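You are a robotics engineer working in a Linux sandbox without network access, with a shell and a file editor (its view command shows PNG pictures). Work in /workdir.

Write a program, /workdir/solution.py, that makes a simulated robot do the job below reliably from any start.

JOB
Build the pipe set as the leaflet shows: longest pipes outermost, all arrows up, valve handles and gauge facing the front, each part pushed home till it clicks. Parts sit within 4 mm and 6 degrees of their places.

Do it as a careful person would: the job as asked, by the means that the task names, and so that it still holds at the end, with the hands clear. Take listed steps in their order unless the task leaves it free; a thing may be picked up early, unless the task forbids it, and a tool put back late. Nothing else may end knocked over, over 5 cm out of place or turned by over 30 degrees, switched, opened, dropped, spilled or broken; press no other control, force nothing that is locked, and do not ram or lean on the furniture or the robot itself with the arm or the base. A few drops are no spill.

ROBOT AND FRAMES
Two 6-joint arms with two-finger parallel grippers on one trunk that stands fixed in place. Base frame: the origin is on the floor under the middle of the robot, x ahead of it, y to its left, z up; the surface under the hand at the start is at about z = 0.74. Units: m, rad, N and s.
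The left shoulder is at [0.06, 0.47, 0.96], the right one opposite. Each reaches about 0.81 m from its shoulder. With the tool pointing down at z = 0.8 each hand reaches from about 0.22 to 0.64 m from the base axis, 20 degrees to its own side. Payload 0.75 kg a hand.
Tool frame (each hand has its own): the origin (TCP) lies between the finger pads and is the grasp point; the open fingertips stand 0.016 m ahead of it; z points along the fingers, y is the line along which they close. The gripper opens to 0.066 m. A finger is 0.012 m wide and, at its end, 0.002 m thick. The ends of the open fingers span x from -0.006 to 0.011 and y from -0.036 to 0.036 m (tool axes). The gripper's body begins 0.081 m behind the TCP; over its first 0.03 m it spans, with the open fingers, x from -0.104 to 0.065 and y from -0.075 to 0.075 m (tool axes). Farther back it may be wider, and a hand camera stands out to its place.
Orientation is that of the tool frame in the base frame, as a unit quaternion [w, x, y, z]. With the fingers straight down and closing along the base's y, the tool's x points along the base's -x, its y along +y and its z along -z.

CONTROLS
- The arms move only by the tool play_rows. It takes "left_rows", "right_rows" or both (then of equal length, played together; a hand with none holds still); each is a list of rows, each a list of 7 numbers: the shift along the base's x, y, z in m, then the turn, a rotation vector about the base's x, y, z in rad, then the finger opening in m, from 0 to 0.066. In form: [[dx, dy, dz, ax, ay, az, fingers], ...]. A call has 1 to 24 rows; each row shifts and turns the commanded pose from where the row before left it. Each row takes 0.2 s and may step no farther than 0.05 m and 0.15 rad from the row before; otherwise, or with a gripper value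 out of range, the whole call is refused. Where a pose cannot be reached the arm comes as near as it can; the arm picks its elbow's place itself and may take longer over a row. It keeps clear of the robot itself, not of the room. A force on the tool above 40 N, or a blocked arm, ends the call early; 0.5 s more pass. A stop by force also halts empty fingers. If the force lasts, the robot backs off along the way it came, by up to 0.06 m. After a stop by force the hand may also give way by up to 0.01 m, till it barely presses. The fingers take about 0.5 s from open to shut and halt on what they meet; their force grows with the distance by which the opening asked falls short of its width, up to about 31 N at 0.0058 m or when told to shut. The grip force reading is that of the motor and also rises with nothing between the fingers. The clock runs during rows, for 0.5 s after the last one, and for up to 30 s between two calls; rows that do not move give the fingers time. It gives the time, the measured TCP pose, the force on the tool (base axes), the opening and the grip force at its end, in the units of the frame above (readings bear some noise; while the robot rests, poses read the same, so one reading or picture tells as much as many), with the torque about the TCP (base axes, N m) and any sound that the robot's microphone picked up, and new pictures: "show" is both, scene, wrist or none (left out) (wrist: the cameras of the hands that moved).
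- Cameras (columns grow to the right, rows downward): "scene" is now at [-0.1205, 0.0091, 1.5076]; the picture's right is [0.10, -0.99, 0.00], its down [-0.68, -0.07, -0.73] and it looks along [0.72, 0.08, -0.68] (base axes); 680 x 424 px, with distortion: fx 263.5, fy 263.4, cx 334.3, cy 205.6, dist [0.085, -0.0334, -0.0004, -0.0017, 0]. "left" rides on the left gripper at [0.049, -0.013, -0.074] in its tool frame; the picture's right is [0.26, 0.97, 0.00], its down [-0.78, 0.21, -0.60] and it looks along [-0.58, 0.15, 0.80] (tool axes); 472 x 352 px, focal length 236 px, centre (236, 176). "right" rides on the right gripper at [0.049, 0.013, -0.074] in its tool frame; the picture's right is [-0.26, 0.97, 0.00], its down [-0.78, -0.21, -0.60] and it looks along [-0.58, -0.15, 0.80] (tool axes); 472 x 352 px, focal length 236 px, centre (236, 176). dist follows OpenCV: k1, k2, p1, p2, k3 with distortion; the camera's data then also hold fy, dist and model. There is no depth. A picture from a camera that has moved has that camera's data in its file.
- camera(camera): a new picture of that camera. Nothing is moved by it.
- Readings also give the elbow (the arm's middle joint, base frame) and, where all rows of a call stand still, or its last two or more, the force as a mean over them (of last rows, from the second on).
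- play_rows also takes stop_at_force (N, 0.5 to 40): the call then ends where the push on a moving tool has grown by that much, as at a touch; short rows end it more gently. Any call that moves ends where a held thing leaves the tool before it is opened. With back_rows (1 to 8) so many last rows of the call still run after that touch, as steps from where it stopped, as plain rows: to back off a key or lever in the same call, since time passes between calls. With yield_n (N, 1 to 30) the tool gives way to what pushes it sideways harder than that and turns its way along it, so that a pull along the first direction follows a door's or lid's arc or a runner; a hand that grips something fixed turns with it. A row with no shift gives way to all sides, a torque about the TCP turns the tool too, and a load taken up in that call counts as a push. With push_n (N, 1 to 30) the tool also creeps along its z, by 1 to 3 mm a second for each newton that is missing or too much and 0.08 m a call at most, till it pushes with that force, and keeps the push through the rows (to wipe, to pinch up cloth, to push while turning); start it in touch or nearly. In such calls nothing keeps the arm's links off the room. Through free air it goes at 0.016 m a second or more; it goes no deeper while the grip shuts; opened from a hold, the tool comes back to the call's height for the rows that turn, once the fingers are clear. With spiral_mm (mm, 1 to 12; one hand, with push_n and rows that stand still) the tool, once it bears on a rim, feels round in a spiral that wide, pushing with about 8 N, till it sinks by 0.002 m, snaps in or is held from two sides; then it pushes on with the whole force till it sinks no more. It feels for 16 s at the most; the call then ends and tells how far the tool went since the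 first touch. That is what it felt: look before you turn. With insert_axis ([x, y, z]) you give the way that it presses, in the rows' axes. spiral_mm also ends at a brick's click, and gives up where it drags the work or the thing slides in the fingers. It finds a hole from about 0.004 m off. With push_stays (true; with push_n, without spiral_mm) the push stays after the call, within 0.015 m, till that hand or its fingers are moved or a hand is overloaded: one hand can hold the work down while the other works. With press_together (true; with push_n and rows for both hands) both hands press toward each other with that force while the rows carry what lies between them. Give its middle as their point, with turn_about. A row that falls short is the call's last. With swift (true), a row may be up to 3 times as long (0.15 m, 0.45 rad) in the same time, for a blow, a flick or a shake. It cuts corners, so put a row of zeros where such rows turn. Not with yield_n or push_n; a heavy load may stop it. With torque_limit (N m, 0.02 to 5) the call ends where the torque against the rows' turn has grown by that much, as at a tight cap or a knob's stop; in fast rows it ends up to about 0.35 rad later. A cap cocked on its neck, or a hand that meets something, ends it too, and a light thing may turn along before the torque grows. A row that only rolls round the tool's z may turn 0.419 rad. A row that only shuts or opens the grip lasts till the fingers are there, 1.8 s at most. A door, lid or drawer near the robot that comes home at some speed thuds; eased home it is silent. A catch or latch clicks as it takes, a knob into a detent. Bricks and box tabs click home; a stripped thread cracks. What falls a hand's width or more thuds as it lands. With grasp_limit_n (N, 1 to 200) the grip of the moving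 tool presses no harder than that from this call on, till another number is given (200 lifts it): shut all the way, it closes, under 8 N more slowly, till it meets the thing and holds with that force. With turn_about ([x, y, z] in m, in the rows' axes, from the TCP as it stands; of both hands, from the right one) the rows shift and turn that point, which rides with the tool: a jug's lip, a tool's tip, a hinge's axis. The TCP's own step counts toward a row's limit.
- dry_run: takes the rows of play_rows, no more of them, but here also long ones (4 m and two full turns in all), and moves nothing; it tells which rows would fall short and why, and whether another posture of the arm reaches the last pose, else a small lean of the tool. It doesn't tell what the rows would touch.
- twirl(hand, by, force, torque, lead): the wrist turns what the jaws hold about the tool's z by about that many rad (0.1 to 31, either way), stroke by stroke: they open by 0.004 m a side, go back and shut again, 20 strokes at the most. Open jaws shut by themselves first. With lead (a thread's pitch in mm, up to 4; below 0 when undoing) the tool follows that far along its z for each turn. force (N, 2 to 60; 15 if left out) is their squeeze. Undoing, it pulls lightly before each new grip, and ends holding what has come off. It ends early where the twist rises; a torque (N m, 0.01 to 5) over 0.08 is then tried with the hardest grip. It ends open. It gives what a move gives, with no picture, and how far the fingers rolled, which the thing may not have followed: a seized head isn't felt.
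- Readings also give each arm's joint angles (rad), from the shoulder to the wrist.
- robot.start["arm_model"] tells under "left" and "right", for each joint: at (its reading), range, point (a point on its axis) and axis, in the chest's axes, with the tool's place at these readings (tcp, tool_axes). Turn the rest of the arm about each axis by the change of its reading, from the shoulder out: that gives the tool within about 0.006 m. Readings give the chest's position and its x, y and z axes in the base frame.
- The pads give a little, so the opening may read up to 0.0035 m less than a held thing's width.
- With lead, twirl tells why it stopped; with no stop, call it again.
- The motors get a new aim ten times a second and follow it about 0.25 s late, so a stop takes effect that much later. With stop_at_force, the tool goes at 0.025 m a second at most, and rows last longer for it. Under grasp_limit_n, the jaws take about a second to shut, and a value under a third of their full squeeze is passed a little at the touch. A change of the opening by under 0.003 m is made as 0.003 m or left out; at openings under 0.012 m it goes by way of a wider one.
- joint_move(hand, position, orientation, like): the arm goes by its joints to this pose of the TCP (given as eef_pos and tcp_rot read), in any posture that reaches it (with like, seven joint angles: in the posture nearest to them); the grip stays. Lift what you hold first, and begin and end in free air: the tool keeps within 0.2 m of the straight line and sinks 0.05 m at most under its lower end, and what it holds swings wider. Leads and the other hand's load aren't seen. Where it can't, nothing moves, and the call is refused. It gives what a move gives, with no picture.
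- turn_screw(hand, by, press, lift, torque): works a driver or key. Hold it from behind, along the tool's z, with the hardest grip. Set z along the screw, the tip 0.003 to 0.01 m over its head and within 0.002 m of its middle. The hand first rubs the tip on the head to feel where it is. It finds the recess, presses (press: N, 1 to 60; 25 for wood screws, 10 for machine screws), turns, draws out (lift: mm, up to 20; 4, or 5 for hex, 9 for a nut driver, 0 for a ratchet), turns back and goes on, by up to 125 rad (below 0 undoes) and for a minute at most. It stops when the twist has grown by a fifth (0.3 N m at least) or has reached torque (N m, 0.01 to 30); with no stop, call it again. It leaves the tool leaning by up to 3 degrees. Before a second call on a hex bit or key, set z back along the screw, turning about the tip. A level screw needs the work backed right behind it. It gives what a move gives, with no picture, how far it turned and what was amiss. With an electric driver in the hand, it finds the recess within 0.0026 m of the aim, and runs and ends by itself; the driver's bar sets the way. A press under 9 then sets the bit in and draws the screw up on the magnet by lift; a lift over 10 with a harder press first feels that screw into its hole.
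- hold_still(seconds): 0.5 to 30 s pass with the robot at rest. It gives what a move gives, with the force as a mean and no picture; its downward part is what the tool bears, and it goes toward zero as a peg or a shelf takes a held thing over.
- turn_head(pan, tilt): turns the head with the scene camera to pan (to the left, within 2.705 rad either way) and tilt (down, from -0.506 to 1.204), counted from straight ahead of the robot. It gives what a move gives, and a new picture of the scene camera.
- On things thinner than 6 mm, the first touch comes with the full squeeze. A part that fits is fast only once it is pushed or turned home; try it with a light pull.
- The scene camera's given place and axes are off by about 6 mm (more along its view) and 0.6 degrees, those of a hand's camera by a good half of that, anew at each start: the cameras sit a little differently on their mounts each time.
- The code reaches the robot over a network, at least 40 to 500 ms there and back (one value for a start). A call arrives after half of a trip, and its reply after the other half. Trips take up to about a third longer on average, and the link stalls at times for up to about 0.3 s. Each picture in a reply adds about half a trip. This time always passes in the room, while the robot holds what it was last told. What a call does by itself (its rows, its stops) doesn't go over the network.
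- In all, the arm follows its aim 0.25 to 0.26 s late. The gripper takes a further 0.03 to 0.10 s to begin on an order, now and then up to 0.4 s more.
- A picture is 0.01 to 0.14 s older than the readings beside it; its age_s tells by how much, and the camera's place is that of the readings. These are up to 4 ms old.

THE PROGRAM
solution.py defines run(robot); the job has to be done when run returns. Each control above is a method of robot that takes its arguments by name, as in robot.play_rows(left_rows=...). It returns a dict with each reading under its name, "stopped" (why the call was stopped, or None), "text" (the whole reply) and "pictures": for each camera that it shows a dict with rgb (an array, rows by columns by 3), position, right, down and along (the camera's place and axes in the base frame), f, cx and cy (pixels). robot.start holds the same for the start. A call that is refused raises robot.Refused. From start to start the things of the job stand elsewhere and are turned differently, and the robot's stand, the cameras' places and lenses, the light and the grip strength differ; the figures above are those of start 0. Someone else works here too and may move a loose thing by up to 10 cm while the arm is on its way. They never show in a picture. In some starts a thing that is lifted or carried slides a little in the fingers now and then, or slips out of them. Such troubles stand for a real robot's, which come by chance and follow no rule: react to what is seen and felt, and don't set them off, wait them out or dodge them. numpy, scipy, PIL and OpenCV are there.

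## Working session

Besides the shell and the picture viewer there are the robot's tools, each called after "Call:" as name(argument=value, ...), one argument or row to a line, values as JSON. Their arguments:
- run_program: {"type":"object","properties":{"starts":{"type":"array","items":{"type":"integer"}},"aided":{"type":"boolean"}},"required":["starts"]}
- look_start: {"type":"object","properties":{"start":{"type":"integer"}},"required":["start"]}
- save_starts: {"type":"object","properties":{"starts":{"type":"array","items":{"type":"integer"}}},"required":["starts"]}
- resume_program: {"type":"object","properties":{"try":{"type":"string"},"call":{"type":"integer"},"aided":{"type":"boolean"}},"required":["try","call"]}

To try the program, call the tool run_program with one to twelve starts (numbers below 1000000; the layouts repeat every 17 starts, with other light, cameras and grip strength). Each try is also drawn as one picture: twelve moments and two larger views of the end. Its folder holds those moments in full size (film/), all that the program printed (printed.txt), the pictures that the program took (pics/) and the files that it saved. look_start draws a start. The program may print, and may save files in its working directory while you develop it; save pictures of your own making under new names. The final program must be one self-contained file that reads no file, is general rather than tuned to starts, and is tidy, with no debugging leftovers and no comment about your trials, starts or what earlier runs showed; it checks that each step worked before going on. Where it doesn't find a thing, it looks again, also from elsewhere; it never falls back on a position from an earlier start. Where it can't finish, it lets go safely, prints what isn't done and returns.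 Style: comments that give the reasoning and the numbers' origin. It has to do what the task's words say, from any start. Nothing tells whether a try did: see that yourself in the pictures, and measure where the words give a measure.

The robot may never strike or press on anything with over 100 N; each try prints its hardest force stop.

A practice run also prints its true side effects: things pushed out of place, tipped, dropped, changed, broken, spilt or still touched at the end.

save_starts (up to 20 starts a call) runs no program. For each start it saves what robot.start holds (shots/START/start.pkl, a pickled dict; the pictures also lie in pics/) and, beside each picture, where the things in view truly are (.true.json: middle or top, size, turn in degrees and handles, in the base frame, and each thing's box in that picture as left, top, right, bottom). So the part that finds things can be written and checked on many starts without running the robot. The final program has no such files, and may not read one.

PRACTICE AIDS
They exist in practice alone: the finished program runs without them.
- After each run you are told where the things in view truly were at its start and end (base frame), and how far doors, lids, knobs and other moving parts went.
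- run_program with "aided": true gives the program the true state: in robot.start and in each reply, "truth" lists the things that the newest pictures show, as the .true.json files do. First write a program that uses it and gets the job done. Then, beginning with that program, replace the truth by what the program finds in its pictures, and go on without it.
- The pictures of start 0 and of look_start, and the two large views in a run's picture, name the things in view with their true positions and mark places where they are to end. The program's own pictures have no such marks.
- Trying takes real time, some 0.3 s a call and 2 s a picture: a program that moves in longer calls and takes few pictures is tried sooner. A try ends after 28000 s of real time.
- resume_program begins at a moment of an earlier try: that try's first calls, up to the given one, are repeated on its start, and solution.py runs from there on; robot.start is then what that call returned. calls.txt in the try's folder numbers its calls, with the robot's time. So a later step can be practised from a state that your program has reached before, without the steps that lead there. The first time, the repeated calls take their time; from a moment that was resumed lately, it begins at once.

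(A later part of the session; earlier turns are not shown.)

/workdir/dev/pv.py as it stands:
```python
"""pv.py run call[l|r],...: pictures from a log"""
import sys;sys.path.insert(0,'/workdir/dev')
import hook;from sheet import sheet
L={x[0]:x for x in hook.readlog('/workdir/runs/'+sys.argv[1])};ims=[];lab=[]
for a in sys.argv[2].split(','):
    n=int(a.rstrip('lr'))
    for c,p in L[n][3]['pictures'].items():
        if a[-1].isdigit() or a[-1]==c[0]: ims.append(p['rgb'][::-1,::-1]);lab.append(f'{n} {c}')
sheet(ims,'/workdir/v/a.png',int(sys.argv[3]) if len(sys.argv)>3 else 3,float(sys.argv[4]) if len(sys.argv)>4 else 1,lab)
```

```bash
cd /workdir/runs; cat > ../dev/lg.sh <<'E'
#!/bin/bash
# lg.sh run from to [regex]
awk -v a=$2 -v b=$3 '$1>=a && $1<=b' /workdir/runs/$1/log.txt | grep -E "${4:-.}" | sed 's/np.float64//g;s/array//g;s/  */ /g;s/COLLET COVER ON THE/COVER/;s/collet cover on the/cover/' | cut -c1-${W:-170}
E
chmod +x ../dev/lg.sh; ../dev/lg.sh 018_start0 280 505 "[A-Z]{4}|push|check|width|down 0|way round" ; echo; for k in 0 1 3 4 5 14; do grep -E "width" 018_start$k/log.txt | head -3 | awk '{printf "%s ",$6}'; grep -E -B1 "end \[" 018_start$k/log.txt | grep -oE "push [0-9]+|down" | tr '\n' ' '; echo; done
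```

```text
 284 819s down 0 [-0.6 1.2 0.6 0.4 0.2 0.2] [6.1 9.2 5.1]
 285 821s push 12 [-1.3 -0. 0.1 -0.1 0.5 -0. ] [-5.6 -7.3 13.4]
 286 822s push 17 [-0.1 0. -4.5 -0. -0. 0. ] [-5.2 -7.7 17.9]
 290 829s check [-0.2 -0.2 -0.7 -0.4 -0.2 -1. ] 0.59
 297 852s way round blue service valve 1764.49 
 297 852s BLUE SERVICE VALVE pick right 0.8 pitch 30 at [ 0. 0. 58.] q [-0.1 0.6 1.6 0.7 0.9 -1.8]
 303 873s width 27.8 29.6 31.1
 305 876s BLUE SERVICE VALVE seat right 0.32 pitch 30 at [-2. -0.7 57.1] q [ 0.8 0.8 1. 0.1 0.9 -0.2]
 309 892s way round blue service valve 4496.06 
 314 904s down 0 [-0.6 0.6 1.8 -0.1 0.1 -0.3] [0.7 2.1 3.8]
 315 905s push 12 [ 0. 0.3 0.4 -0. 0. -0.2] [ 9.2 9.8 10.7]
 316 907s push 17 [ 0.1 0.1 0.6 0. 0.2 -0.3] [ 3.4 5. 13.8]
 317 908s push 21 [-0.5 0.7 -0.6 0. 0.2 -0.3] [-4.2 -2.5 23.9]
 321 916s check [ 0.2 0.6 0.1 0.3 -0.6 -1.3] 0.62
 326 937s support check valve [250. 472.] 0.52
 326 937s way round check valve [8.6 4.6] 
 326 937s CHECK VALVE pick right 5.51 pitch 16 at [-0.3 6.8 19.8] q [ 0.2 0.7 1.6 -0.3 0.7 0.8]
 329 948s support check valve [162. 212.] 0.72
 332 954s width 28.4 29.6 31.4
 334 957s CHECK VALVE take over left 4.37 pitch -20 at [ 0. -0. 64.] q [-1.1 0.3 1.3 -0.2 1.2 -2.4]
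 338 972s support check valve [141. 181.] 0.73
 341 978s width 28.2 29.6 31.3
 345 984s CHECK VALVE seat left 0.41 pitch 15 at [ 0.7 -0.5 64.8] q [-0.6 0.6 1.1 0. 1.2 -0.1]
 349 1002s way round check valve [18.5 4.8] 
 354 1013s down 0 [ 0.5 0.4 4.1 -0.1 0. 0.2] [ 8.2 -6.4 0.8]
 355 1015s push 12 [-0.3 -0.9 0.5 -0.1 0.1 -0. ] [ 7.4 -5.8 11.6]
 356 1016s push 17 [-0.8 -0.5 -0.4 -0.2 0.1 0. ] [-6.8 4.6 20.2]
 360 1023s check [ 0.2 -0.7 -1. -0.1 -0.1 -0. ] 0.57
 367 1047s way round gauge [20.7 6. ] 
 367 1047s GAUGE pick right 1.13 pitch 14 at [ 0. -0.5 70. ] q [-0. 0.9 0.9 0.3 1.3 -1.7]
 372 1062s width 23.6 25.0 30.4
 374 1065s GAUGE seat right 0.54 pitch 15 at [ 0.1 -2. 70.1] q [ 0.6 0.8 0.8 0.2 1.4 -0.9]
 377 1078s way round gauge [20.6 6. ] 
 382 1089s down 0 [-0.1 0. 3.5 0.1 -0. 0.1] [15.8 11.6 4.9]
 383 1091s push 12 [ 0.8 -0.3 1. 0. -0.2 0.1] [3.7 3.6 9.9]
 384 1092s push 17 [ 1. -1. -0.4 -0.1 -0.4 0.2] [-2. 0. 14.3]
 388 1100s check [ 0.3 0.2 -1.3 1.6 -0.7 2.2] 0.53
 394 1125s way round red taped plastic pipe [17.3 3.2] 
 394 1125s RED TAPED PLASTIC PIPE pick left 0.62 pitch 30 at [-0. 0. 48.] q [-0.4 0.6 1.7 0.7 0.9 -1.9]
 403 1149s width 13.4 15.0 30.5
 405 1152s RED TAPED PLASTIC PIPE seat left 1.79 pitch 34 at [ 1. -0.9 48.6] q [-0.8 0.6 1.2 0.4 0.9 -0.7]
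 408 1165s way round red taped plastic pipe [18.9 2.5] 
 413 1176s down 0 [ 0.6 1.5 2.7 0.2 -0.2 0.2] [ 8.7 -11.7 1.3]
 414 1178s push 12 [ 0.1 1.2 2.7 0.1 -0.2 0.1] [ 5.1 -5.4 11.3]
 415 1179s push 17 [ 0.1 1.4 1.8 0.1 -0.4 0.4] [-1.2 3.3 22.4]
 419 1186s check [-0.5 1.7 1.8 1.1 0.3 0. ] 0.48
 425 1209s BLUE TAPED PLASTIC PIPE pick left 1.85 pitch 45 at [ 0. -0. 60.] q [ 0.4 0.5 1.9 -1. 1. 2.2]
 432 1228s width 13.2 15.0 31.0
 434 1232s BLUE TAPED PLASTIC PIPE seat left 1.69 pitch 45 at [ 0.3 -0.6 59.5] q [-0.9 0.7 1. 0.6 0.8 -0.8]
 443 1261s down 0 [ 0.2 -0.1 3.3 0. -0.3 0.1] [ 0.9 -0.9 3.4]
 444 1262s push 12 [-0.6 1.2 2.1 0.1 -0.5 0.1] [ 1.5 -2.4 17.5]
 448 1269s check [ 0.4 -0.5 0.6 -0.4 -0.4 -0. ] 0.59
 454 1288s BLANKING PLUG pick left 2.97 pitch 10 at [-0.3 6.8 43.8] q [-0.9 0.8 1.3 -0.2 0.9 1.4]
 461 1312s width 18.4 20.0 30.7
 463 1315s BLANKING PLUG seat left 1.14 pitch -77 at [-8. -2. 46.3] q [-0.2 0.5 1.7 -1.7 1. -1. ]
 472 1345s down 0 [ 0.5 -0.2 2.3 -0.1 -0.4 -0.1] [1.5 0.4 4.4]
 473 1346s push 12 [ 0.2 -0.6 1.9 0.2 -0.5 -0.3] [-1.8 0.3 16.9]
 474 1348s push 17 [-0. -0.7 1.9 0.3 -0.4 -0.4] [-0.8 0.7 22.8]
 475 1350s push 21 [-0.4 -0.7 0.7 0.1 -0.2 -0.4] [-0.6 -0.2 26.7]
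 479 1356s check [ 0.3 -0.5 0.6 -1.3 -0.5 0. ] 0.54
 486 1383s TEST LINK pick right 6.02 pitch 45 at [-12.1 4.9 38. ] q [ 0.5 0.8 1.6 0.7 1.3 -2.4]
 492 1398s width 28.2 29.6 31.1
 494 1401s TEST LINK take over left 4.95 pitch -32 at [-27.9 -0. 42.9] q [-1.2 0.3 2.3 2.4 0.9 -1. ]
 502 1423s width 27.8 29.6 30.8

31.1 30.9 31.1 push 12 push 12 push 12 push 17 push 21 push 21 push 17 push 12 push 17 push 21 push 17 push 17 push 17 push 12 push 21 push 17 
32.7 32.7 33.1 push 12 push 17 push 12 push 12 push 21 
28.1 29.1 28.4 push 12 push 12 push 12 push 17 push 12 push 12 push 12 push 21 
33.7 32.6 33.1 push 12 push 12 push 12 push 12 
32.8 33.4 33.1 push 12 push 17 push 17 push 12 push 17 push 25 push 12 push 12 push 25 push 25 
32.8 32.9 32.5 push 12 push 12 push 12 push 12 push 21 push 12 push 12 push 25 push 29 
```

```bash
cd /workdir/dev; ./lg.sh 018_start3 184 215; echo; ./lg.sh 018_start4 160 172; echo; ./lg.sh 018_start5 60 75 "[A-Z]{4}|miss"; ./lg.sh 018_start1 84 95; python3 pv.py 018_start3 194 1 1.3 && cp ../v/a.png ../v/b.png; python3 pv.py 018_start4 165,167,169 3 1.2
```

```text
 184 458s set down [-1.2 -0.9 1. -0.1 0.2 0. ] [ 1.7 -0.5 7.7]
 192 479s support cover red taped copper pipe [172. 235.] 0.7
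 192 479s inspect 2 [0.1 0.5 0.6] [-8.4 0.4 -0.6]
 192 479s COVER RED TAPED COPPER PIPE pick right 3.38 pitch 41 at [-1.8 -4.6 12.9] q [ 0.7 0.5 2.3 2. 0.5 -2.7]
 194 486s support cover red taped copper pipe [56. 92.] 0.54
 194 486s grasp [ 0.2 -0.3 -2. ] [ 0.5 -1. 0. ]
 199 493s at [-1.1 0.1 -2. -0.1 0.3 -0.3] [ -8.7 -14.8 20.1]
 200 494s TROUBLE stopped in row 1 (right hand): the force on the tool passed its limit at 40 N (the readings are from after the stop); the commanded pose is now the meas
 207 508s support cover red taped copper pipe [145. 214.] 0.64
 207 508s inspect 2 [0. 1.9 1. ] [ 3.7 4.6 -0.1]
 207 508s COVER RED TAPED COPPER PIPE pick right 10.3 pitch 20 at [ 1.7 -0.6 14.8] q [ 0.8 0.7 1.7 0.3 1. -2.4]
 209 513s support cover red taped copper pipe [78. 92.] 0.75
 209 513s grasp [ 1.4 -0.4 2.1] [ 0.5 0.2 -0. ]
 212 518s at [ 0.1 -0.3 -0.4 -0. -0.2 -0.2] [-5.3 -6.6 2.9]
 213 519s width 27.8 29.0 29.0
 215 521s in hand [-0.1 -0.3 1.5] [ 0.8 0.8 -0.2] [48. 26. 46. 46. 11. 46. 41.] [ 85. 117.]
 215 521s COVER RED TAPED COPPER PIPE set down right 7.17 pitch 16 at [ 0.8 -2.3 16.2] q [ 1.1 0.8 1.5 0.3 0.8 -1.1]

 166 418s support cover red taped copper pipe [154. 233.] 0.63
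 166 418s inspect 2 [ 1.1 0.5 -1.2] [-0.2 3. 2.7]
 166 418s COVER RED TAPED COPPER PIPE pick right 3.87 pitch 27 at [-2.5 2.5 14.1] q [ 0.9 0.4 2.4 -1.1 0.5 2.4]
 169 429s support cover red taped copper pipe [81. 99.] 0.73
 169 429s grasp [-1.3 1.6 2.6] [-2.1 -4.3 0.1]
 171 433s at [ 0.1 -1. -0.6 0.1 0. -0.2] [-3.2 -2.1 4.6]
 172 434s width 0.0 29.0 23.0
 172 434s TROUBLE the fingers missed it
 172 434s GAVE UP cover red taped copper pipe Can't pickle <class '<run_path>.Part'>: import of module '<run_path>' failed Traceback (most recent call last):

 64 171s BLUE TAPED COPPER PIPE seat left 2.33 pitch 51 at [-0.8 -2.8 70.3] q [-1. 1.1 0.7 0.7 0.7 -1. ]
 67 183s miss [ 2.9 -0.4 42.5 3.4 -1.7 -0.1]
 69 186s miss [-6.2 1.1 28.8 0.2 0.3 0. ]
 69 186s TROUBLE the left arm cannot reach along that line
 70 188s BLUE TAPED COPPER PIPE seat left 2.13 pitch 47 at [-1. -1.4 70.8] q [-0.8 1. 0.8 -0.1 0.5 0.1]
 74 202s miss [-0.1 2.4 46.1 -0.2 -0.1 0.3]
 84 248s check [ 0.6 1.4 -0. 0.9 -0.5 0. ] 0.58
 86 255s TROUBLE there is no clear way for the left arm
 93 288s support long copper pipe [158. 260.] 0.58
 93 288s inspect 2 [-1. -0. -0.4] [-0. -0.2 0. ]
 93 288s LONG COPPER PIPE pick left 1.03 pitch 30 at [ 0. 0. 51.] q [ 0.3 0.2 2.5 -0.8 0.8 2.5]
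 95 293s support long copper pipe [131. 167.] 0.73
 95 293s grasp [ 0.7 -3.7 -1.4] [1.5 0.3 0. ]
```

```bash
cd /workdir && ls dev dev/s runs && wc -l dev/s/*.py && cat dev/build.py dev/hook.py dev/ed.py dev/lg.sh
```

```text
dev:
__pycache__
an1.py
an2.py
an3.py
an4.py
boxpose.py
build.py
cache
cal_0.npy
cal_7.npy
cal_8.npy
calib.py
calk_0.npy
calk_7.npy
calk_8.npy
chk.py
ctl.py
design.py
ds.py
ed.py
g1.py
g2.py
hook.py
kinfit.py
lay.py
lg.sh
lib.py
o2.py
o3.py
o4.py
ortho.py
pv.py
rec.py
rp.py
s
sfm.py
sfm0.pkl
sfm2.out
sfm2.py
sheet.py
sol.py
st2.py
st3.py
stiff.py
t1.py
t10.py
t11.py
t12.py
t13.py
t14.py
t15.py
t16.py
t17.py
t2.py
t20.py
t21.py
t22.py
t23.py
t3.py
t4.py
t5.py
t6.py
t7.py
t8.py
t9.py
vis.py

dev/s:
p1_maths.py
p2_shapes.py
p3_arms.py
p4_views.py
p5_fit.py
p6_find.py
p7_space.py
p8_world.py
p9_grips.py
pa_work.py
pb_job.py

runs:
002_start1
003_start0
004_start0
005_start0
005_start2
006_start0
006_start7
006_start8
007_start0
008_start0
009_start0
010_start0
011_start0
011_start5
012_start0
013_start0
013_start1
014_start2
014_start3
014_start4
014_start5
014_start6
014_start7
014_start8
014_start9
015_start10
015_start11
015_start12
015_start13
015_start14
015_start15
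015_start16
016_start0
017_start0
018_start0
018_start1
018_start13
018_start14
018_start3
018_start4
018_start5
018_start8
   158 dev/s/p1_maths.py
   287 dev/s/p2_shapes.py
   210 dev/s/p3_arms.py
   180 dev/s/p4_views.py
   169 dev/s/p5_fit.py
   235 dev/s/p6_find.py
   127 dev/s/p7_space.py
   148 dev/s/p8_world.py
   233 dev/s/p9_grips.py
   429 dev/s/pa_work.py
    88 dev/s/pb_job.py
  2264 total
"""build.py: dev/sol.py (with #D lines). 'try': that as solution.py. 'final': solution.py without #D lines."""
import glob,sys
parts=sorted(glob.glob('/workdir/dev/s/p*.py'))
src='\n\n'.join(open(p).read().rstrip('\n')+'\n' for p in parts)
open('/workdir/dev/sol.py','w').write(src)
if 'final' in sys.argv: open('/workdir/solution.py','w').write('\n'.join(l for l in src.split('\n') if not l.endswith('#D')))
if 'try' in sys.argv:
    resume=[a for a in sys.argv[2:]]
    open('/workdir/solution.py','w').write("import os;os.environ['OMP_NUM_THREADS']=os.environ['OPENBLAS_NUM_THREADS']='1'\n"+src+f"\nimport sys;sys.path.insert(0,'/workdir/dev')\nimport hook\nrun=hook.wrap(globals(),{resume!r})\n")
print(len(src.split('\n')),'lines')
"""Development only: recording, checkpoints and resuming."""
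import pickle,time,io,sys,os,traceback,zlib
import numpy as np
class Rec:
    def __init__(s,robot,n0=0):
        s._r=robot;s.start=robot.start;s.Refused=robot.Refused;s.n=n0;s.t=0;s.truth={};s.f=open('log.bin','wb');s.put('start',{},robot.start)
    def put(s,n,k,r):
        for t in r.get('truth') or []: s.truth.setdefault(t['name'],[]).append((s.n,t))
        s.t=r.get('time_s',s.t);pickle.dump((s.n,n,k,r),s.f);s.f.flush()
    def __getattr__(s,n):
        f=getattr(s._r,n)
        def g(**k):
            s.n+=1;r=f(**k);s.put(n,k,r);return r
        return g
def readlog(d):
    out=[];f=open(d+'/log.bin','rb')
    try:
        while True: out.append(pickle.load(f))
    except (EOFError,pickle.UnpicklingError): return out
def dump(w,G,name):
    idx=lambda p:None if p is None else 'table' if p is w.table else p.side if p in w.arms else w.things.index(p)
    S=dict(things=[(t.local,idx(t.parent),t.clues) for t in w.things],table=w.table.local,rng=G['RNG'].bit_generator.state,
        w={k:v for k,v in vars(w).items() if k not in('robot','arms','things','table','board','parts','doubtful')},doubt=[idx(t) for t in w.doubtful],
        arms=[{k:(idx(v) if k=='held' else vars(v) if k=='palette' else v) for k,v in vars(a).items()} for a in w.arms])
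    pickle.dump(S,open(name,'wb'))
def restore(w,G,name):
    S=pickle.load(open(name,'rb'))
    obj=lambda i:None if i is None else w.table if i=='table' else w.arms[i=='right'] if isinstance(i,str) else w.things[i]
    for t,(l,p,c) in zip(w.things,S['things']): t.local,t.parent,t.clues=l,obj(p),c
    w.table.local=S['table'];G['RNG'].bit_generator.state=S['rng'];vars(w).update(S['w']);w.doubtful=[obj(i) for i in S.get('doubt',[])]
    for a,d in zip(w.arms,S['arms']):
        for k,v in d.items():
            if k=='palette': vars(a.palette).update(v)
            else: setattr(a,k,obj(v) if k=='held' else v)
def wrap(G,resume):
    run0=G['run'];F=G['Fitter'];np.set_printoptions(precision=1,suppress=True,linewidth=200)
    def run(robot):
        n0=int(resume[1]) if resume else 0
        if resume: robot.start=dict(robot.start,pictures=readlog('/workdir/runs/'+resume[0])[0][3]['pictures'] if 0 else pickle.load(open(f'/workdir/runs/{resume[0]}/first.pkl','rb')))
        pickle.dump(robot.start['pictures'],open('first.pkl','wb'))
        R=Rec(robot,n0);t0=time.time()
        out=open('log.txt','w');np.set_printoptions(legacy='1.25')
        G['LOG']=lambda *a:print(f'{R.n:4d} {R.t:4.0f}s',*[round(x,2) if isinstance(x,float) else x for x in a],flush=True,file=out)
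        G['CHECK']=lambda w:dump(w,G,f'ck{R.n}.pkl')
        if resume: F.begin=lambda w:restore(w,G,f'/workdir/runs/{resume[0]}/ck{n0}.pkl')
        try: run0(R)
        finally: print('END calls',R.n,'sim',round(R.t),'cpu',round(time.process_time()),'real',round(time.time()-t0),'MB',__import__('resource').getrusage(0).ru_maxrss//1000)
    return run
def sub(p,a,b,n=1):
    p='/workdir/dev/'+p;s=open(p).read(); assert s.count(a)>=1,(p,a); assert n!=1 or s.count(a)==1,(p,a,s.count(a)); open(p,'w').write(s.replace(a,b))
def cut(p,a,b,new):
    """Replace from the start of a up to the start of b (None: the end)."""
    p='/workdir/dev/'+p;s=open(p).read();i=s.index(a);j=s.index(b,i+1) if b else len(s);open(p,'w').write(s[:i]+new+s[j:])
#!/bin/bash
# lg.sh run from to [regex]
awk -v a=$2 -v b=$3 '$1>=a && $1<=b' /workdir/runs/$1/log.txt | grep -E "${4:-.}" | sed 's/np.float64//g;s/array//g;s/  */ /g;s/COLLET COVER ON THE/COVER/;s/collet cover on the/cover/' | cut -c1-${W:-170}
```

```bash
cd /workdir/dev/s && cat p1_maths.py p2_shapes.py
```

```text
import itertools
from contextlib import contextmanager
from dataclasses import dataclass
from functools import cached_property

import cv2
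import numpy as np
from scipy.ndimage import binary_erosion
from scipy.sparse.csgraph import dijkstra
from scipy.spatial import ConvexHull, cKDTree
from scipy.spatial.transform import Rotation

# ----------------------------------------------------------------------------------------------
# Poses. A pose is a 4 x 4 matrix; the helpers also take stacks of them. Units: m, rad, N.
# ----------------------------------------------------------------------------------------------

MM, DEG = 1e-3, np.pi / 180
X, Y, Z = np.eye(3)
RNG = np.random.default_rng(0)
LOG = CHECK = lambda *a: None  #D


def norm(v):
    return np.linalg.norm(v, axis=-1)


def unit(v):
    return v / (norm(v)[..., None] + 1e-12)


def rot(v):
    """Rotation vector to matrix."""
    v = np.asarray(v, float)
    return Rotation.from_rotvec(v.reshape(-1, 3)).as_matrix().reshape(v.shape + (3,))


def rotvec(R):
    return Rotation.from_matrix(R.reshape(-1, 3, 3)).as_rotvec().reshape(R.shape[:-1])


def spin(axis, angle):
    """Rotation about the coordinate axis number 0, 1 or 2."""
    R = np.zeros(np.shape(angle) + (3, 3))
    j, k = (axis + 1) % 3, (axis + 2) % 3
    R[..., axis, axis] = 1
    R[..., j, j] = R[..., k, k] = np.cos(angle)
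    R[..., k, j] = np.sin(angle)
    R[..., j, k] = -R[..., k, j]
    return R


def along(axis):
    """A rotation that takes z to the given direction."""
    z = unit(np.asarray(axis, float))
    x = unit(np.cross(Y if abs(z[1]) < 0.9 else Z, z))
    return np.column_stack([x, np.cross(z, x), z])


def pose(p=(0, 0, 0), R=np.eye(3)):
    T = np.zeros(np.broadcast_shapes(np.shape(p)[:-1], np.shape(R)[:-2]) + (4, 4))
    T[..., :3, :3], T[..., :3, 3], T[..., 3, 3] = R, p, 1
    return T


def inv(T):
    R = np.swapaxes(T[..., :3, :3], -1, -2)
    return pose(-(R @ T[..., :3, 3:])[..., 0], R)


def apply(T, points):
    """Points of a frame in its parent frame; a stack of poses gives a stack of point sets."""
    points = np.asarray(points)
    shift = T[..., None, :3, 3] if points.ndim > 1 else T[..., :3, 3]
    return points @ np.swapaxes(T[..., :3, :3], -1, -2) + shift


def moved(T, twist, pivot):
    """T shifted by twist[:3] and turned by twist[3:] about the pivot, all in the parent frame."""
    R = rot(twist[..., 3:])
    return pose(pivot + twist[..., :3] - (R @ pivot[..., None])[..., 0], R) @ T


def angle_between(a, b):
    return np.arccos(np.clip((unit(a) * unit(b)).sum(-1), -1, 1))


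def turn_between(a, b):
    """The least turn, as a rotation vector, that takes direction a to b."""
    return unit(np.cross(a, b)) * angle_between(a, b)[..., None]


def thinned(points, gap):
    """Indices that keep one point in each cube of that size."""
    return np.unique(np.floor(points / gap).astype(int) @ [1, 1 << 20, 1 << 40], return_index=True)[1]


# ----------------------------------------------------------------------------------------------
# Kinematics. The lengths and ranges are those of robot.start["arm_model"]. Joints: waist,
# shoulder, elbow, forearm roll, wrist pitch, hand roll.
# ----------------------------------------------------------------------------------------------

SHOULDER = {"left": np.array([0.06, 0.47, 0.96]), "right": np.array([0.06, -0.47, 0.96])}
UPPER_ARM, FOREARM, HAND = np.array([0.06, 0, 0.3]), 0.3, 0.1997
FLANGE_TO_TOOL = spin(1, np.pi / 2)
# Rows are Cartesian, and the arm tracks them badly with a straight wrist or elbow. So the wrist
# pitch stays on its positive side and the elbow a little bent.
Q_LOW = np.array([-1.7, -1.5, 0.42, -2.9, 0.30, -2.9])
Q_HIGH = np.array([1.7, 1.23, 2.95, 2.9, 2.10, 2.9])


def chain(side, q):
    """A point on each joint's axis, the axes, and the tool pose."""
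    q = np.moveaxis(np.asarray(q), -1, 0)
    R, frames = np.eye(3), []
    for axis, angle in zip((2, 1, 1, 0, 1, 0), (q[0], q[1], q[2] - np.pi / 2, q[3], q[4], q[5])):
        R = R @ spin(axis, angle)
        frames.append((R, R[..., axis]))
    elbow = SHOULDER[side] + frames[1][0] @ UPPER_ARM
    wrist = elbow + FOREARM * frames[3][1]
    shoulder = np.broadcast_to(SHOULDER[side], elbow.shape)
    return (np.stack([shoulder, shoulder, elbow, wrist, wrist, wrist], -2),
            np.stack([axis for _, axis in frames], -2),
            pose(wrist + HAND * R[..., 0], R @ FLANGE_TO_TOOL))


def tool_pose(side, q):
    return chain(side, q)[2]


def jacobian(side, q, point=None):
    """How a point of the tool (the TCP if none is given) shifts and turns with each joint."""
    origins, axes, T = chain(side, q)
    lever = (T[:3, 3] if point is None else point) - origins
    return np.hstack([np.cross(axes, lever), axes]).T


def joints_for(side, T):
    """Inverse kinematics, elbow up. Beyond reach the elbow comes out straight, so out of range."""
    R = T[..., :3, :3] @ FLANGE_TO_TOOL.T
    w = T[..., :3, 3] - HAND * R[..., 0] - SHOULDER[side]
    a, b, d = norm(UPPER_ARM), FOREARM, norm(w)
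    waist = np.arctan2(w[..., 1], w[..., 0])
    lean = np.arccos(w[..., 2] / d) - np.arccos(np.clip((a * a + d * d - b * b) / (2 * a * d), -1, 1))
    shoulder = lean - np.arctan2(UPPER_ARM[0], UPPER_ARM[2])
    elbow = lean + np.arccos(np.clip((d * d - a * a - b * b) / (2 * a * b), -1, 1)) - shoulder
    M = np.swapaxes(spin(2, waist) @ spin(1, shoulder + elbow - np.pi / 2), -1, -2) @ R
    return np.stack([waist, shoulder, elbow, np.arctan2(M[..., 1, 0], -M[..., 2, 0]),
                     np.arccos(np.clip(M[..., 0, 0], -1, 1)), np.arctan2(M[..., 0, 1], M[..., 0, 2])], -1)


def leeway(q):
    """How far the nearest joint is from the end of its range; below 0 the pose is out of reach."""
    return np.minimum(q - Q_LOW, Q_HIGH - q).min(-1)


def tool_axes(azimuth, pitch):
    """Fingers leaning from straight down by pitch towards the azimuth, closing level, camera below."""
    return spin(2, azimuth) @ spin(1, np.pi - np.asarray(pitch))
# ----------------------------------------------------------------------------------------------
# Shapes. Everything is made of turned and of convex solids, given in mm as measured in close-up
# pictures. They serve to recognise things, to fit their edges and to keep clear of them.
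# ----------------------------------------------------------------------------------------------

TABLE, WOOD, WHITE, COPPER, RED, BLUE, YELLOW, GREY, BORE, ROBOT, OTHER = range(11)


class Lathe:
    """A turned solid. Rows: from z, to z, radius there, radius here, material."""

    def __init__(self, rows, at=(0, 0, 0), axis=Z):
        self.T = pose(np.array(at) * MM, along(axis))
        rows = np.array(rows, float)
        self.z0, self.z1, self.r0, self.r1 = rows[:, :4].T * MM
        self.material = rows[:, 4].astype(int)
        self.slope = (self.r1 - self.r0) / (self.z1 - self.z0)
        low, high = self.z0.min(), self.z1.max()
        self.centre = apply(self.T, Z * (low + high) / 2)
        self.radius = np.hypot((high - low) / 2, max(self.r0.max(), self.r1.max()))
        self.circles = sorted(set(zip(np.r_[self.z0, self.z1], np.r_[self.r0, self.r1])))

    def cast(self, eye, rays):
        """Distance and material of the first hit of each ray."""
        o, d = (eye - self.T[:3, 3]) @ self.T[:3, :3], rays @ self.T[:3, :3]
        dz, r = d[:, 2:] + 1e-12, self.r0 + self.slope * (o[2] - self.z0)
        dd, od, oo = (d[:, :2] ** 2).sum(1)[:, None], (d[:, :2] @ o[:2])[:, None], o[:2] @ o[:2]
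        a, b = dd - (self.slope * dz) ** 2, od - r * self.slope * dz
        disc = b * b - a * (oo - r * r)
        t = (-b - np.sqrt(np.maximum(disc, 0))) / (a + 1e-15)
        z = o[2] + t * dz
        t = np.where((disc > 0) & (z >= self.z0) & (z <= self.z1) & (t > 0), t, np.inf)
        cap = (np.where(dz > 0, self.z0, self.z1) - o[2]) / dz
        on_cap = (oo + 2 * cap * od + cap * cap * dd < np.where(dz > 0, self.r0, self.r1) ** 2) & (cap > 0)
        t = np.where(on_cap, cap, t)
        return t.min(1), self.material[t.argmin(1)]

    def edges(self, eye, gap):
        """Points and tangents of all rims, and of the flanks as they are seen from the eye."""
        o, points, tangents = (eye - self.T[:3, 3]) @ self.T[:3, :3], [], []
        for z, r in self.circles:
            out = ring(r, gap)
            points.append(r * out + z * Z)
            tangents.append(out[:, [1, 0, 2]] * [-1, 1, 0])
        for z0, z1, r0, slope in zip(self.z0, self.z1, self.r0, self.slope):
            cosine, h = (r0 + slope * (o[2] - z0)) / (norm(o[:2]) + 1e-9), spread(z1 - z0, gap)
            for sign in (-1, 1) if abs(cosine) < 1 else ():
                out = spin(2, np.arctan2(o[1], o[0]) + sign * np.arccos(cosine))[:, 0]
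                points.append(r0 * out + z0 * Z + np.outer(h, slope * out + Z))
                tangents.append(np.outer(np.ones(len(h)), unit(slope * out + Z)))
        return apply(self.T, np.vstack(points)), np.vstack(tangents) @ self.T[:3, :3].T

    def skin(self, gap):
        """Points and normals all over each row, hidden ones included, and their materials."""
        found = []
        for z0, z1, r0, r1, slope, material in zip(self.z0, self.z1, self.r0, self.r1, self.slope, self.material):
            hoops = [(z0 + h, r0 + slope * h, 1, -slope) for h in spread(z1 - z0, gap, 1)]
            hoops += [(z, r, 0, up) for z, rim, up in ((z0, r0, -1), (z1, r1, 1)) for r in rim - spread(rim, gap)]
            for z, r, outward, up in hoops:
                out = ring(r, gap)
                found.append(np.c_[r * out + z * Z, unit(outward * out + up * Z), np.full(len(out), material)])
        found = np.vstack(found)
        return apply(self.T, found[:, :3]), found[:, 3:6] @ self.T[:3, :3].T, found[:, 6].astype(int)

    def contains(self, points):
        p = apply(inv(self.T), points)
        r, z = norm(p[:, :2])[:, None], p[:, 2:]
        return ((z > self.z0) & (z < self.z1) & (r < self.r0 + self.slope * (z - self.z0))).any(1)


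class Hull:
    """The convex solid spanned by its corners."""

    def __init__(self, corners, material):
        self.corners, self.material = np.array(corners, float) * MM, material
        hull = ConvexHull(self.corners)
        self.planes, face = np.unique(hull.equations.round(7), axis=0, return_inverse=True)
        self.triangles, self.normals = self.corners[hull.simplices], hull.equations[:, :3]
        face = face.ravel()
        self.lines = [np.delete(self.triangles[i], k, 0) for i, beside in enumerate(hull.neighbors)
                      for k, j in enumerate(beside) if face[i] < face[j]]
        self.centre = self.corners.mean(0)
        self.radius = norm(self.corners - self.centre).max()

    def cast(self, eye, rays):
        rate = rays @ self.planes[:, :3].T + 1e-12
        t = -(self.planes[:, :3] @ eye + self.planes[:, 3]) / rate
        enter, leave = np.where(rate < 0, t, -np.inf).max(1), np.where(rate > 0, t, np.inf).min(1)
        return np.where((enter < leave) & (enter > 0), enter, np.inf), np.full(len(rays), self.material)

    def edges(self, eye, gap):
        found = [(a + np.outer(h, unit(b - a)), np.outer(np.ones(len(h)), unit(b - a)))
                 for a, b in self.lines for h in [spread(norm(b - a), gap)]]
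        return tuple(np.vstack(x) for x in zip(*found))

    def skin(self, gap):
        points, normals = [], []
        for (a, b, c), normal in zip(self.triangles, self.normals):
            u, v = np.meshgrid(*(spread(norm(e), gap / 2, 1) / norm(e) for e in (b - a, c - a)))
            p = (a + u[..., None] * (b - a) + v[..., None] * (c - a))[u + v <= 1]
            points.append(p[thinned(p, gap)])
            normals.append(np.tile(normal, (len(points[-1]), 1)))
        return np.vstack(points), np.vstack(normals), np.full(sum(map(len, points)), self.material)

    def contains(self, points):
        return (points @ self.planes[:, :3].T + self.planes[:, 3] < 0).all(1)


def spread(length, gap, at_least=0):
    """Evenly spread places along a length, about a gap apart."""
    n = max(round(length / gap), at_least)
    return (np.arange(n) + 0.5) * length / max(n, 1)


def ring(radius, gap):
    """Outward directions round a circle, about a gap apart."""
    return spin(2, spread(2 * np.pi, gap / radius, 3))[..., 0]


def box(x, y, z, material):
    return Hull(list(itertools.product(x, y, z)), material)


def cast(eye, rays, things):
    """Distance, material and index of the first thing that each ray hits. Things: (solids, pose)."""
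    depth, material, which = np.full(len(rays), 9.0), np.full(len(rays), TABLE), np.full(len(rays), -1)
    for k, (solids, T) in enumerate(things):
        o, d = (eye - T[:3, 3]) @ T[:3, :3], rays @ T[:3, :3]
        centres, radii = np.array([s.centre for s in solids]) - o, np.array([s.radius for s in solids])
        near = (centres @ d.T) ** 2 > ((centres ** 2).sum(1) - radii ** 2)[:, None]
        for solid, i in zip(solids, map(np.flatnonzero, near)):
            if len(i):
                t, m = solid.cast(o, d[i])
                first = t < depth[i]
                depth[i[first]], material[i[first]], which[i[first]] = t[first], m[first], k
    return depth, material, which


SKIN_GAP = 2.5


class Shape:
    """Solids, with points on their common surface.

    Twins are the turns (rotation vectors) after which it looks much the same. A half turn about
    the axis flip changes next to nothing in its outline; signs may name the spot (a box, in mm)
    in which arrow heads or a dial tell those two ways apart.
    """

    def __init__(self, solids, twins=(), flip=None, signs=None):
        self.solids, self.flip, self.signs = solids, None, None
        points, normals, materials = (np.concatenate(x) for x in zip(*(s.skin(SKIN_GAP * MM) for s in solids)))
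        bare = ~np.any([s.contains(points + normals * 0.02 * MM) for s in solids], 0)
        self.points, self.normals, self.materials = points[bare], normals[bare], materials[bare]
        self.centre = (self.points.min(0) + self.points.max(0)) / 2
        self.radius, self.area = norm(self.points - self.centre).max(), bare.sum() * SKIN_GAP ** 2
        self.twins = [self.turned(turn) for turn in twins]
        if flip is not None:
            self.flip = self.turned(np.pi * flip)
        if signs:
            marked = box(*signs, OTHER).contains(self.points)
            self.signs, self.sign_normals = self.points[marked], self.normals[marked]

    def turned(self, turn):
        return moved(np.eye(4), np.r_[0, 0, 0, turn], self.centre * Z)


PIPE_RADIUS = 7.5
DEPTH = 27     # how far a pipe is in a socket when it has clicked
BEND = 38      # from a socket's mouth to the middle of its tee or elbow
PITCH = 90     # from one socket of the board to the next
RUN_Y, RUN_Z = 5, 37  # the axis of the pipe runs on the board
BOARD_HALF = np.array([205, 50]) * MM


def socket(mouth, inward, length=27.5, nut=WHITE):
    """A push-fit end: dark bore, collet, ribbed nut, and the fitting's body as far as length."""
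    rows = [(-0.05, 0, 7.7, 7.7, BORE), (0, 2, 11, 11, WHITE), (2, 2.8, 9.7, 9.7, WHITE),
            (2.8, 11, 10.8, 14.4, nut), (11, 24.5, 14.8, 14.8, nut), (24.5, 27.5, 13.7, 13.7, WHITE)]
    return Lathe(rows + [(27.5, length, 11.3, 11.3, WHITE)] * (length > 27.5), mouth, inward)


def knee(at):
    """The ball at the corner of an elbow."""
    z = np.array([-11.2, -8, -3, 3, 8, 11.2])
    r = np.sqrt(11.3 ** 2 - z ** 2)
    return Lathe(np.c_[z[:-1], z[1:], r[:-1], r[1:], np.full(5, WHITE)], at)


def rod(start, end, radius, material):
    axis = np.subtract(end, start)
    return Lathe([(0, norm(axis), radius, radius, material)], start, axis)


def board_solids():
    """x runs from HOT to COLD, and the labels are at the front, which is -y."""
    solids = [box((-205, 205), (-50, 50), (0, 18), WOOD)]
    for side, colour in ((-1, RED), (1, BLUE)):
        def run(x, z=RUN_Z):
            return side * x, RUN_Y, z
        solids += [box((side * 25, side * 155), (-45, -23), (18, 18.2), colour), knee(run(45)),
                   socket(run(45 + BEND), -side * X, BEND), socket(run(135 - BEND), side * X, BEND),
                   socket(run(135 + BEND), -side * X, BEND), rod(run(83), run(97), PIPE_RADIUS, COPPER),
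                   rod(run(173), run(205), PIPE_RADIUS, COPPER)]
        solids += [socket(run(x, RUN_Z + BEND), -Z, BEND) for x in (45, 135)]
        solids += [Hull([(side * x + dx, RUN_Y + s * y, z) for dx in (-5, 5) for s in (-1, 1)
                         for y, z in ((9.5, 18), (9.5, 41), (4, 46.5))], WHITE) for x in (90, 186)]
    return solids


def pipe_solids(length, body, tape):
    r, cuts = PIPE_RADIUS, (0, length - 51, length - 30, length)
    bore = 6.8 if body == COPPER else 5.3
    return [Lathe([(a, b, r, r, m) for a, b, m in zip(cuts, cuts[1:], (body, tape, body))]
                  + [(-0.05, length + 0.05, bore, bore, BORE)])]


def cover_solids(colour):
    return [Lathe([(0, 7.5, 14.2, 14.2, colour), (7.5, 13, 14.2, 11.2, colour), (-0.05, 13.05, 7.9, 7.9, BORE)])]


def valve_solids(colour):
    head, shaft = [(-9.5, 42), (9.5, 42), (0, 56)], list(itertools.product((-4.3, 4.3), (20, 42)))
    return [socket((0, 0, 0), Z, 38), socket((0, 0, 76), -Z, 38), rod((0, 0, 38), (0, -17, 38), 8, WHITE),
            *(Hull([(x, y, z) for x, z in outline for y in (-24, -17)], colour) for outline in (head, shaft))]


def check_valve_solids():
    return [socket((0, 0, 0), Z, 30), socket((0, 0, 82), -Z, 30), rod((0, 0, 30), (0, 0, 52), 11.4, YELLOW)]


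def gauge_solids():
    return [socket((0, 0, 0), Z, 33), Lathe([(33, 43, 9.5, 9.5, YELLOW), (43, 54, 6, 6, YELLOW)]),
            rod((0, -12.5, 77.3), (0, 11.5, 77.3), 24.1, WHITE)]


def plug_solids():
    return [Lathe([(0, 30, PIPE_RADIUS, PIPE_RADIUS, GREY), (30, 48, 9.4, 9.4, GREY)])]


def bridge_solids():
    solids = [rod((-7, 0, BEND), (7, 0, BEND), PIPE_RADIUS, COPPER)]
    for side, colour in ((-1, RED), (1, BLUE)):
        solids += [socket((side * 45, 0, 0), Z, BEND, colour), socket((side * 7, 0, BEND), side * X, BEND),
                   knee((side * 45, 0, BEND))]
    return solids


def pipe_stand_solids():
    return [box((-98, 98), (-55.5, 55.5), (0, 26), WOOD)]


def peg_board_solids():
    pegs = ((-72, -42), (-3.5, -42), (64, -42), (-73, 42), (16, 42), (75, 42))
    return [box((-100, 100), (-67.5, 67.5), (0, 12), WOOD), *(rod((*p, 12), (*p, 32), 6, WOOD) for p in pegs)]


# A finger, by slices along the tool's z: z, x from, x to, and how far its inner and outer faces
# lie beyond half the opening. From the task's figures and the other hand's view of it.
FINGER = np.array([(16, -1, 8, 0, 2), (0, -7, 12, 0.5, 9), (-17.5, -14, 16, 2, 17), (-37.5, -24, 24, 4.5, 25),
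                   (-52, -29, 28, 6, 28), (-72, -23, 21, 6, 28)])
# The rest of the hand as boxes: cross bar, motor, the big and the small camera, wrist.
HAND_BOXES = [((-37, 21), (-76, 76), (-96, -72)), ((-42, 14), (-24, 24), (-135, -96)),
              ((-122, -42), (-26, 26), (-138, -96)), ((21, 63), (-25, 25), (-92, -70)),
              ((-26, 26), (-26, 26), (-205, -135))]
FINGERS = [[Hull([(x, side * y, z) for z, *s in FINGER for x in s[:2] for y in s[2:]], ROBOT)] for side in (-1, 1)]
HAND_SOLIDS = [box(*b, ROBOT) for b in HAND_BOXES]


def finger_balls():
    """Balls (centre, radius) that fill the finger on the +y side."""
    balls = []
    for z in (14.5, 11, 7, 2, -4, -11, -19, -29, -41, -54, -66):
        x0, x1, y0, y1 = (np.interp(-z, -FINGER[:, 0], FINGER[:, k]) for k in range(1, 5))
        r = (y1 - y0) / 2
        balls += [(x, y0 + r, z, r) for x in np.linspace(x0 + 0.8 * r, x1 - 0.8 * r, 3)]
    return np.array(balls) * MM


def box_balls(sides):
    """Balls that fill a box, a little proud of its faces so as to cover most of its corners."""
    r = min(b - a for a, b in sides) / 2
    grid = [np.linspace(a + r, b - r, int(np.ceil((b - a - 2 * r) / (1.5 * r))) + 1) for a, b in sides]
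    return np.array([(*c, 1.2 * r) for c in itertools.product(*grid)]) * MM


FINGER_BALLS, BODY_BALLS = finger_balls(), np.vstack([box_balls(b) for b in HAND_BOXES])
```

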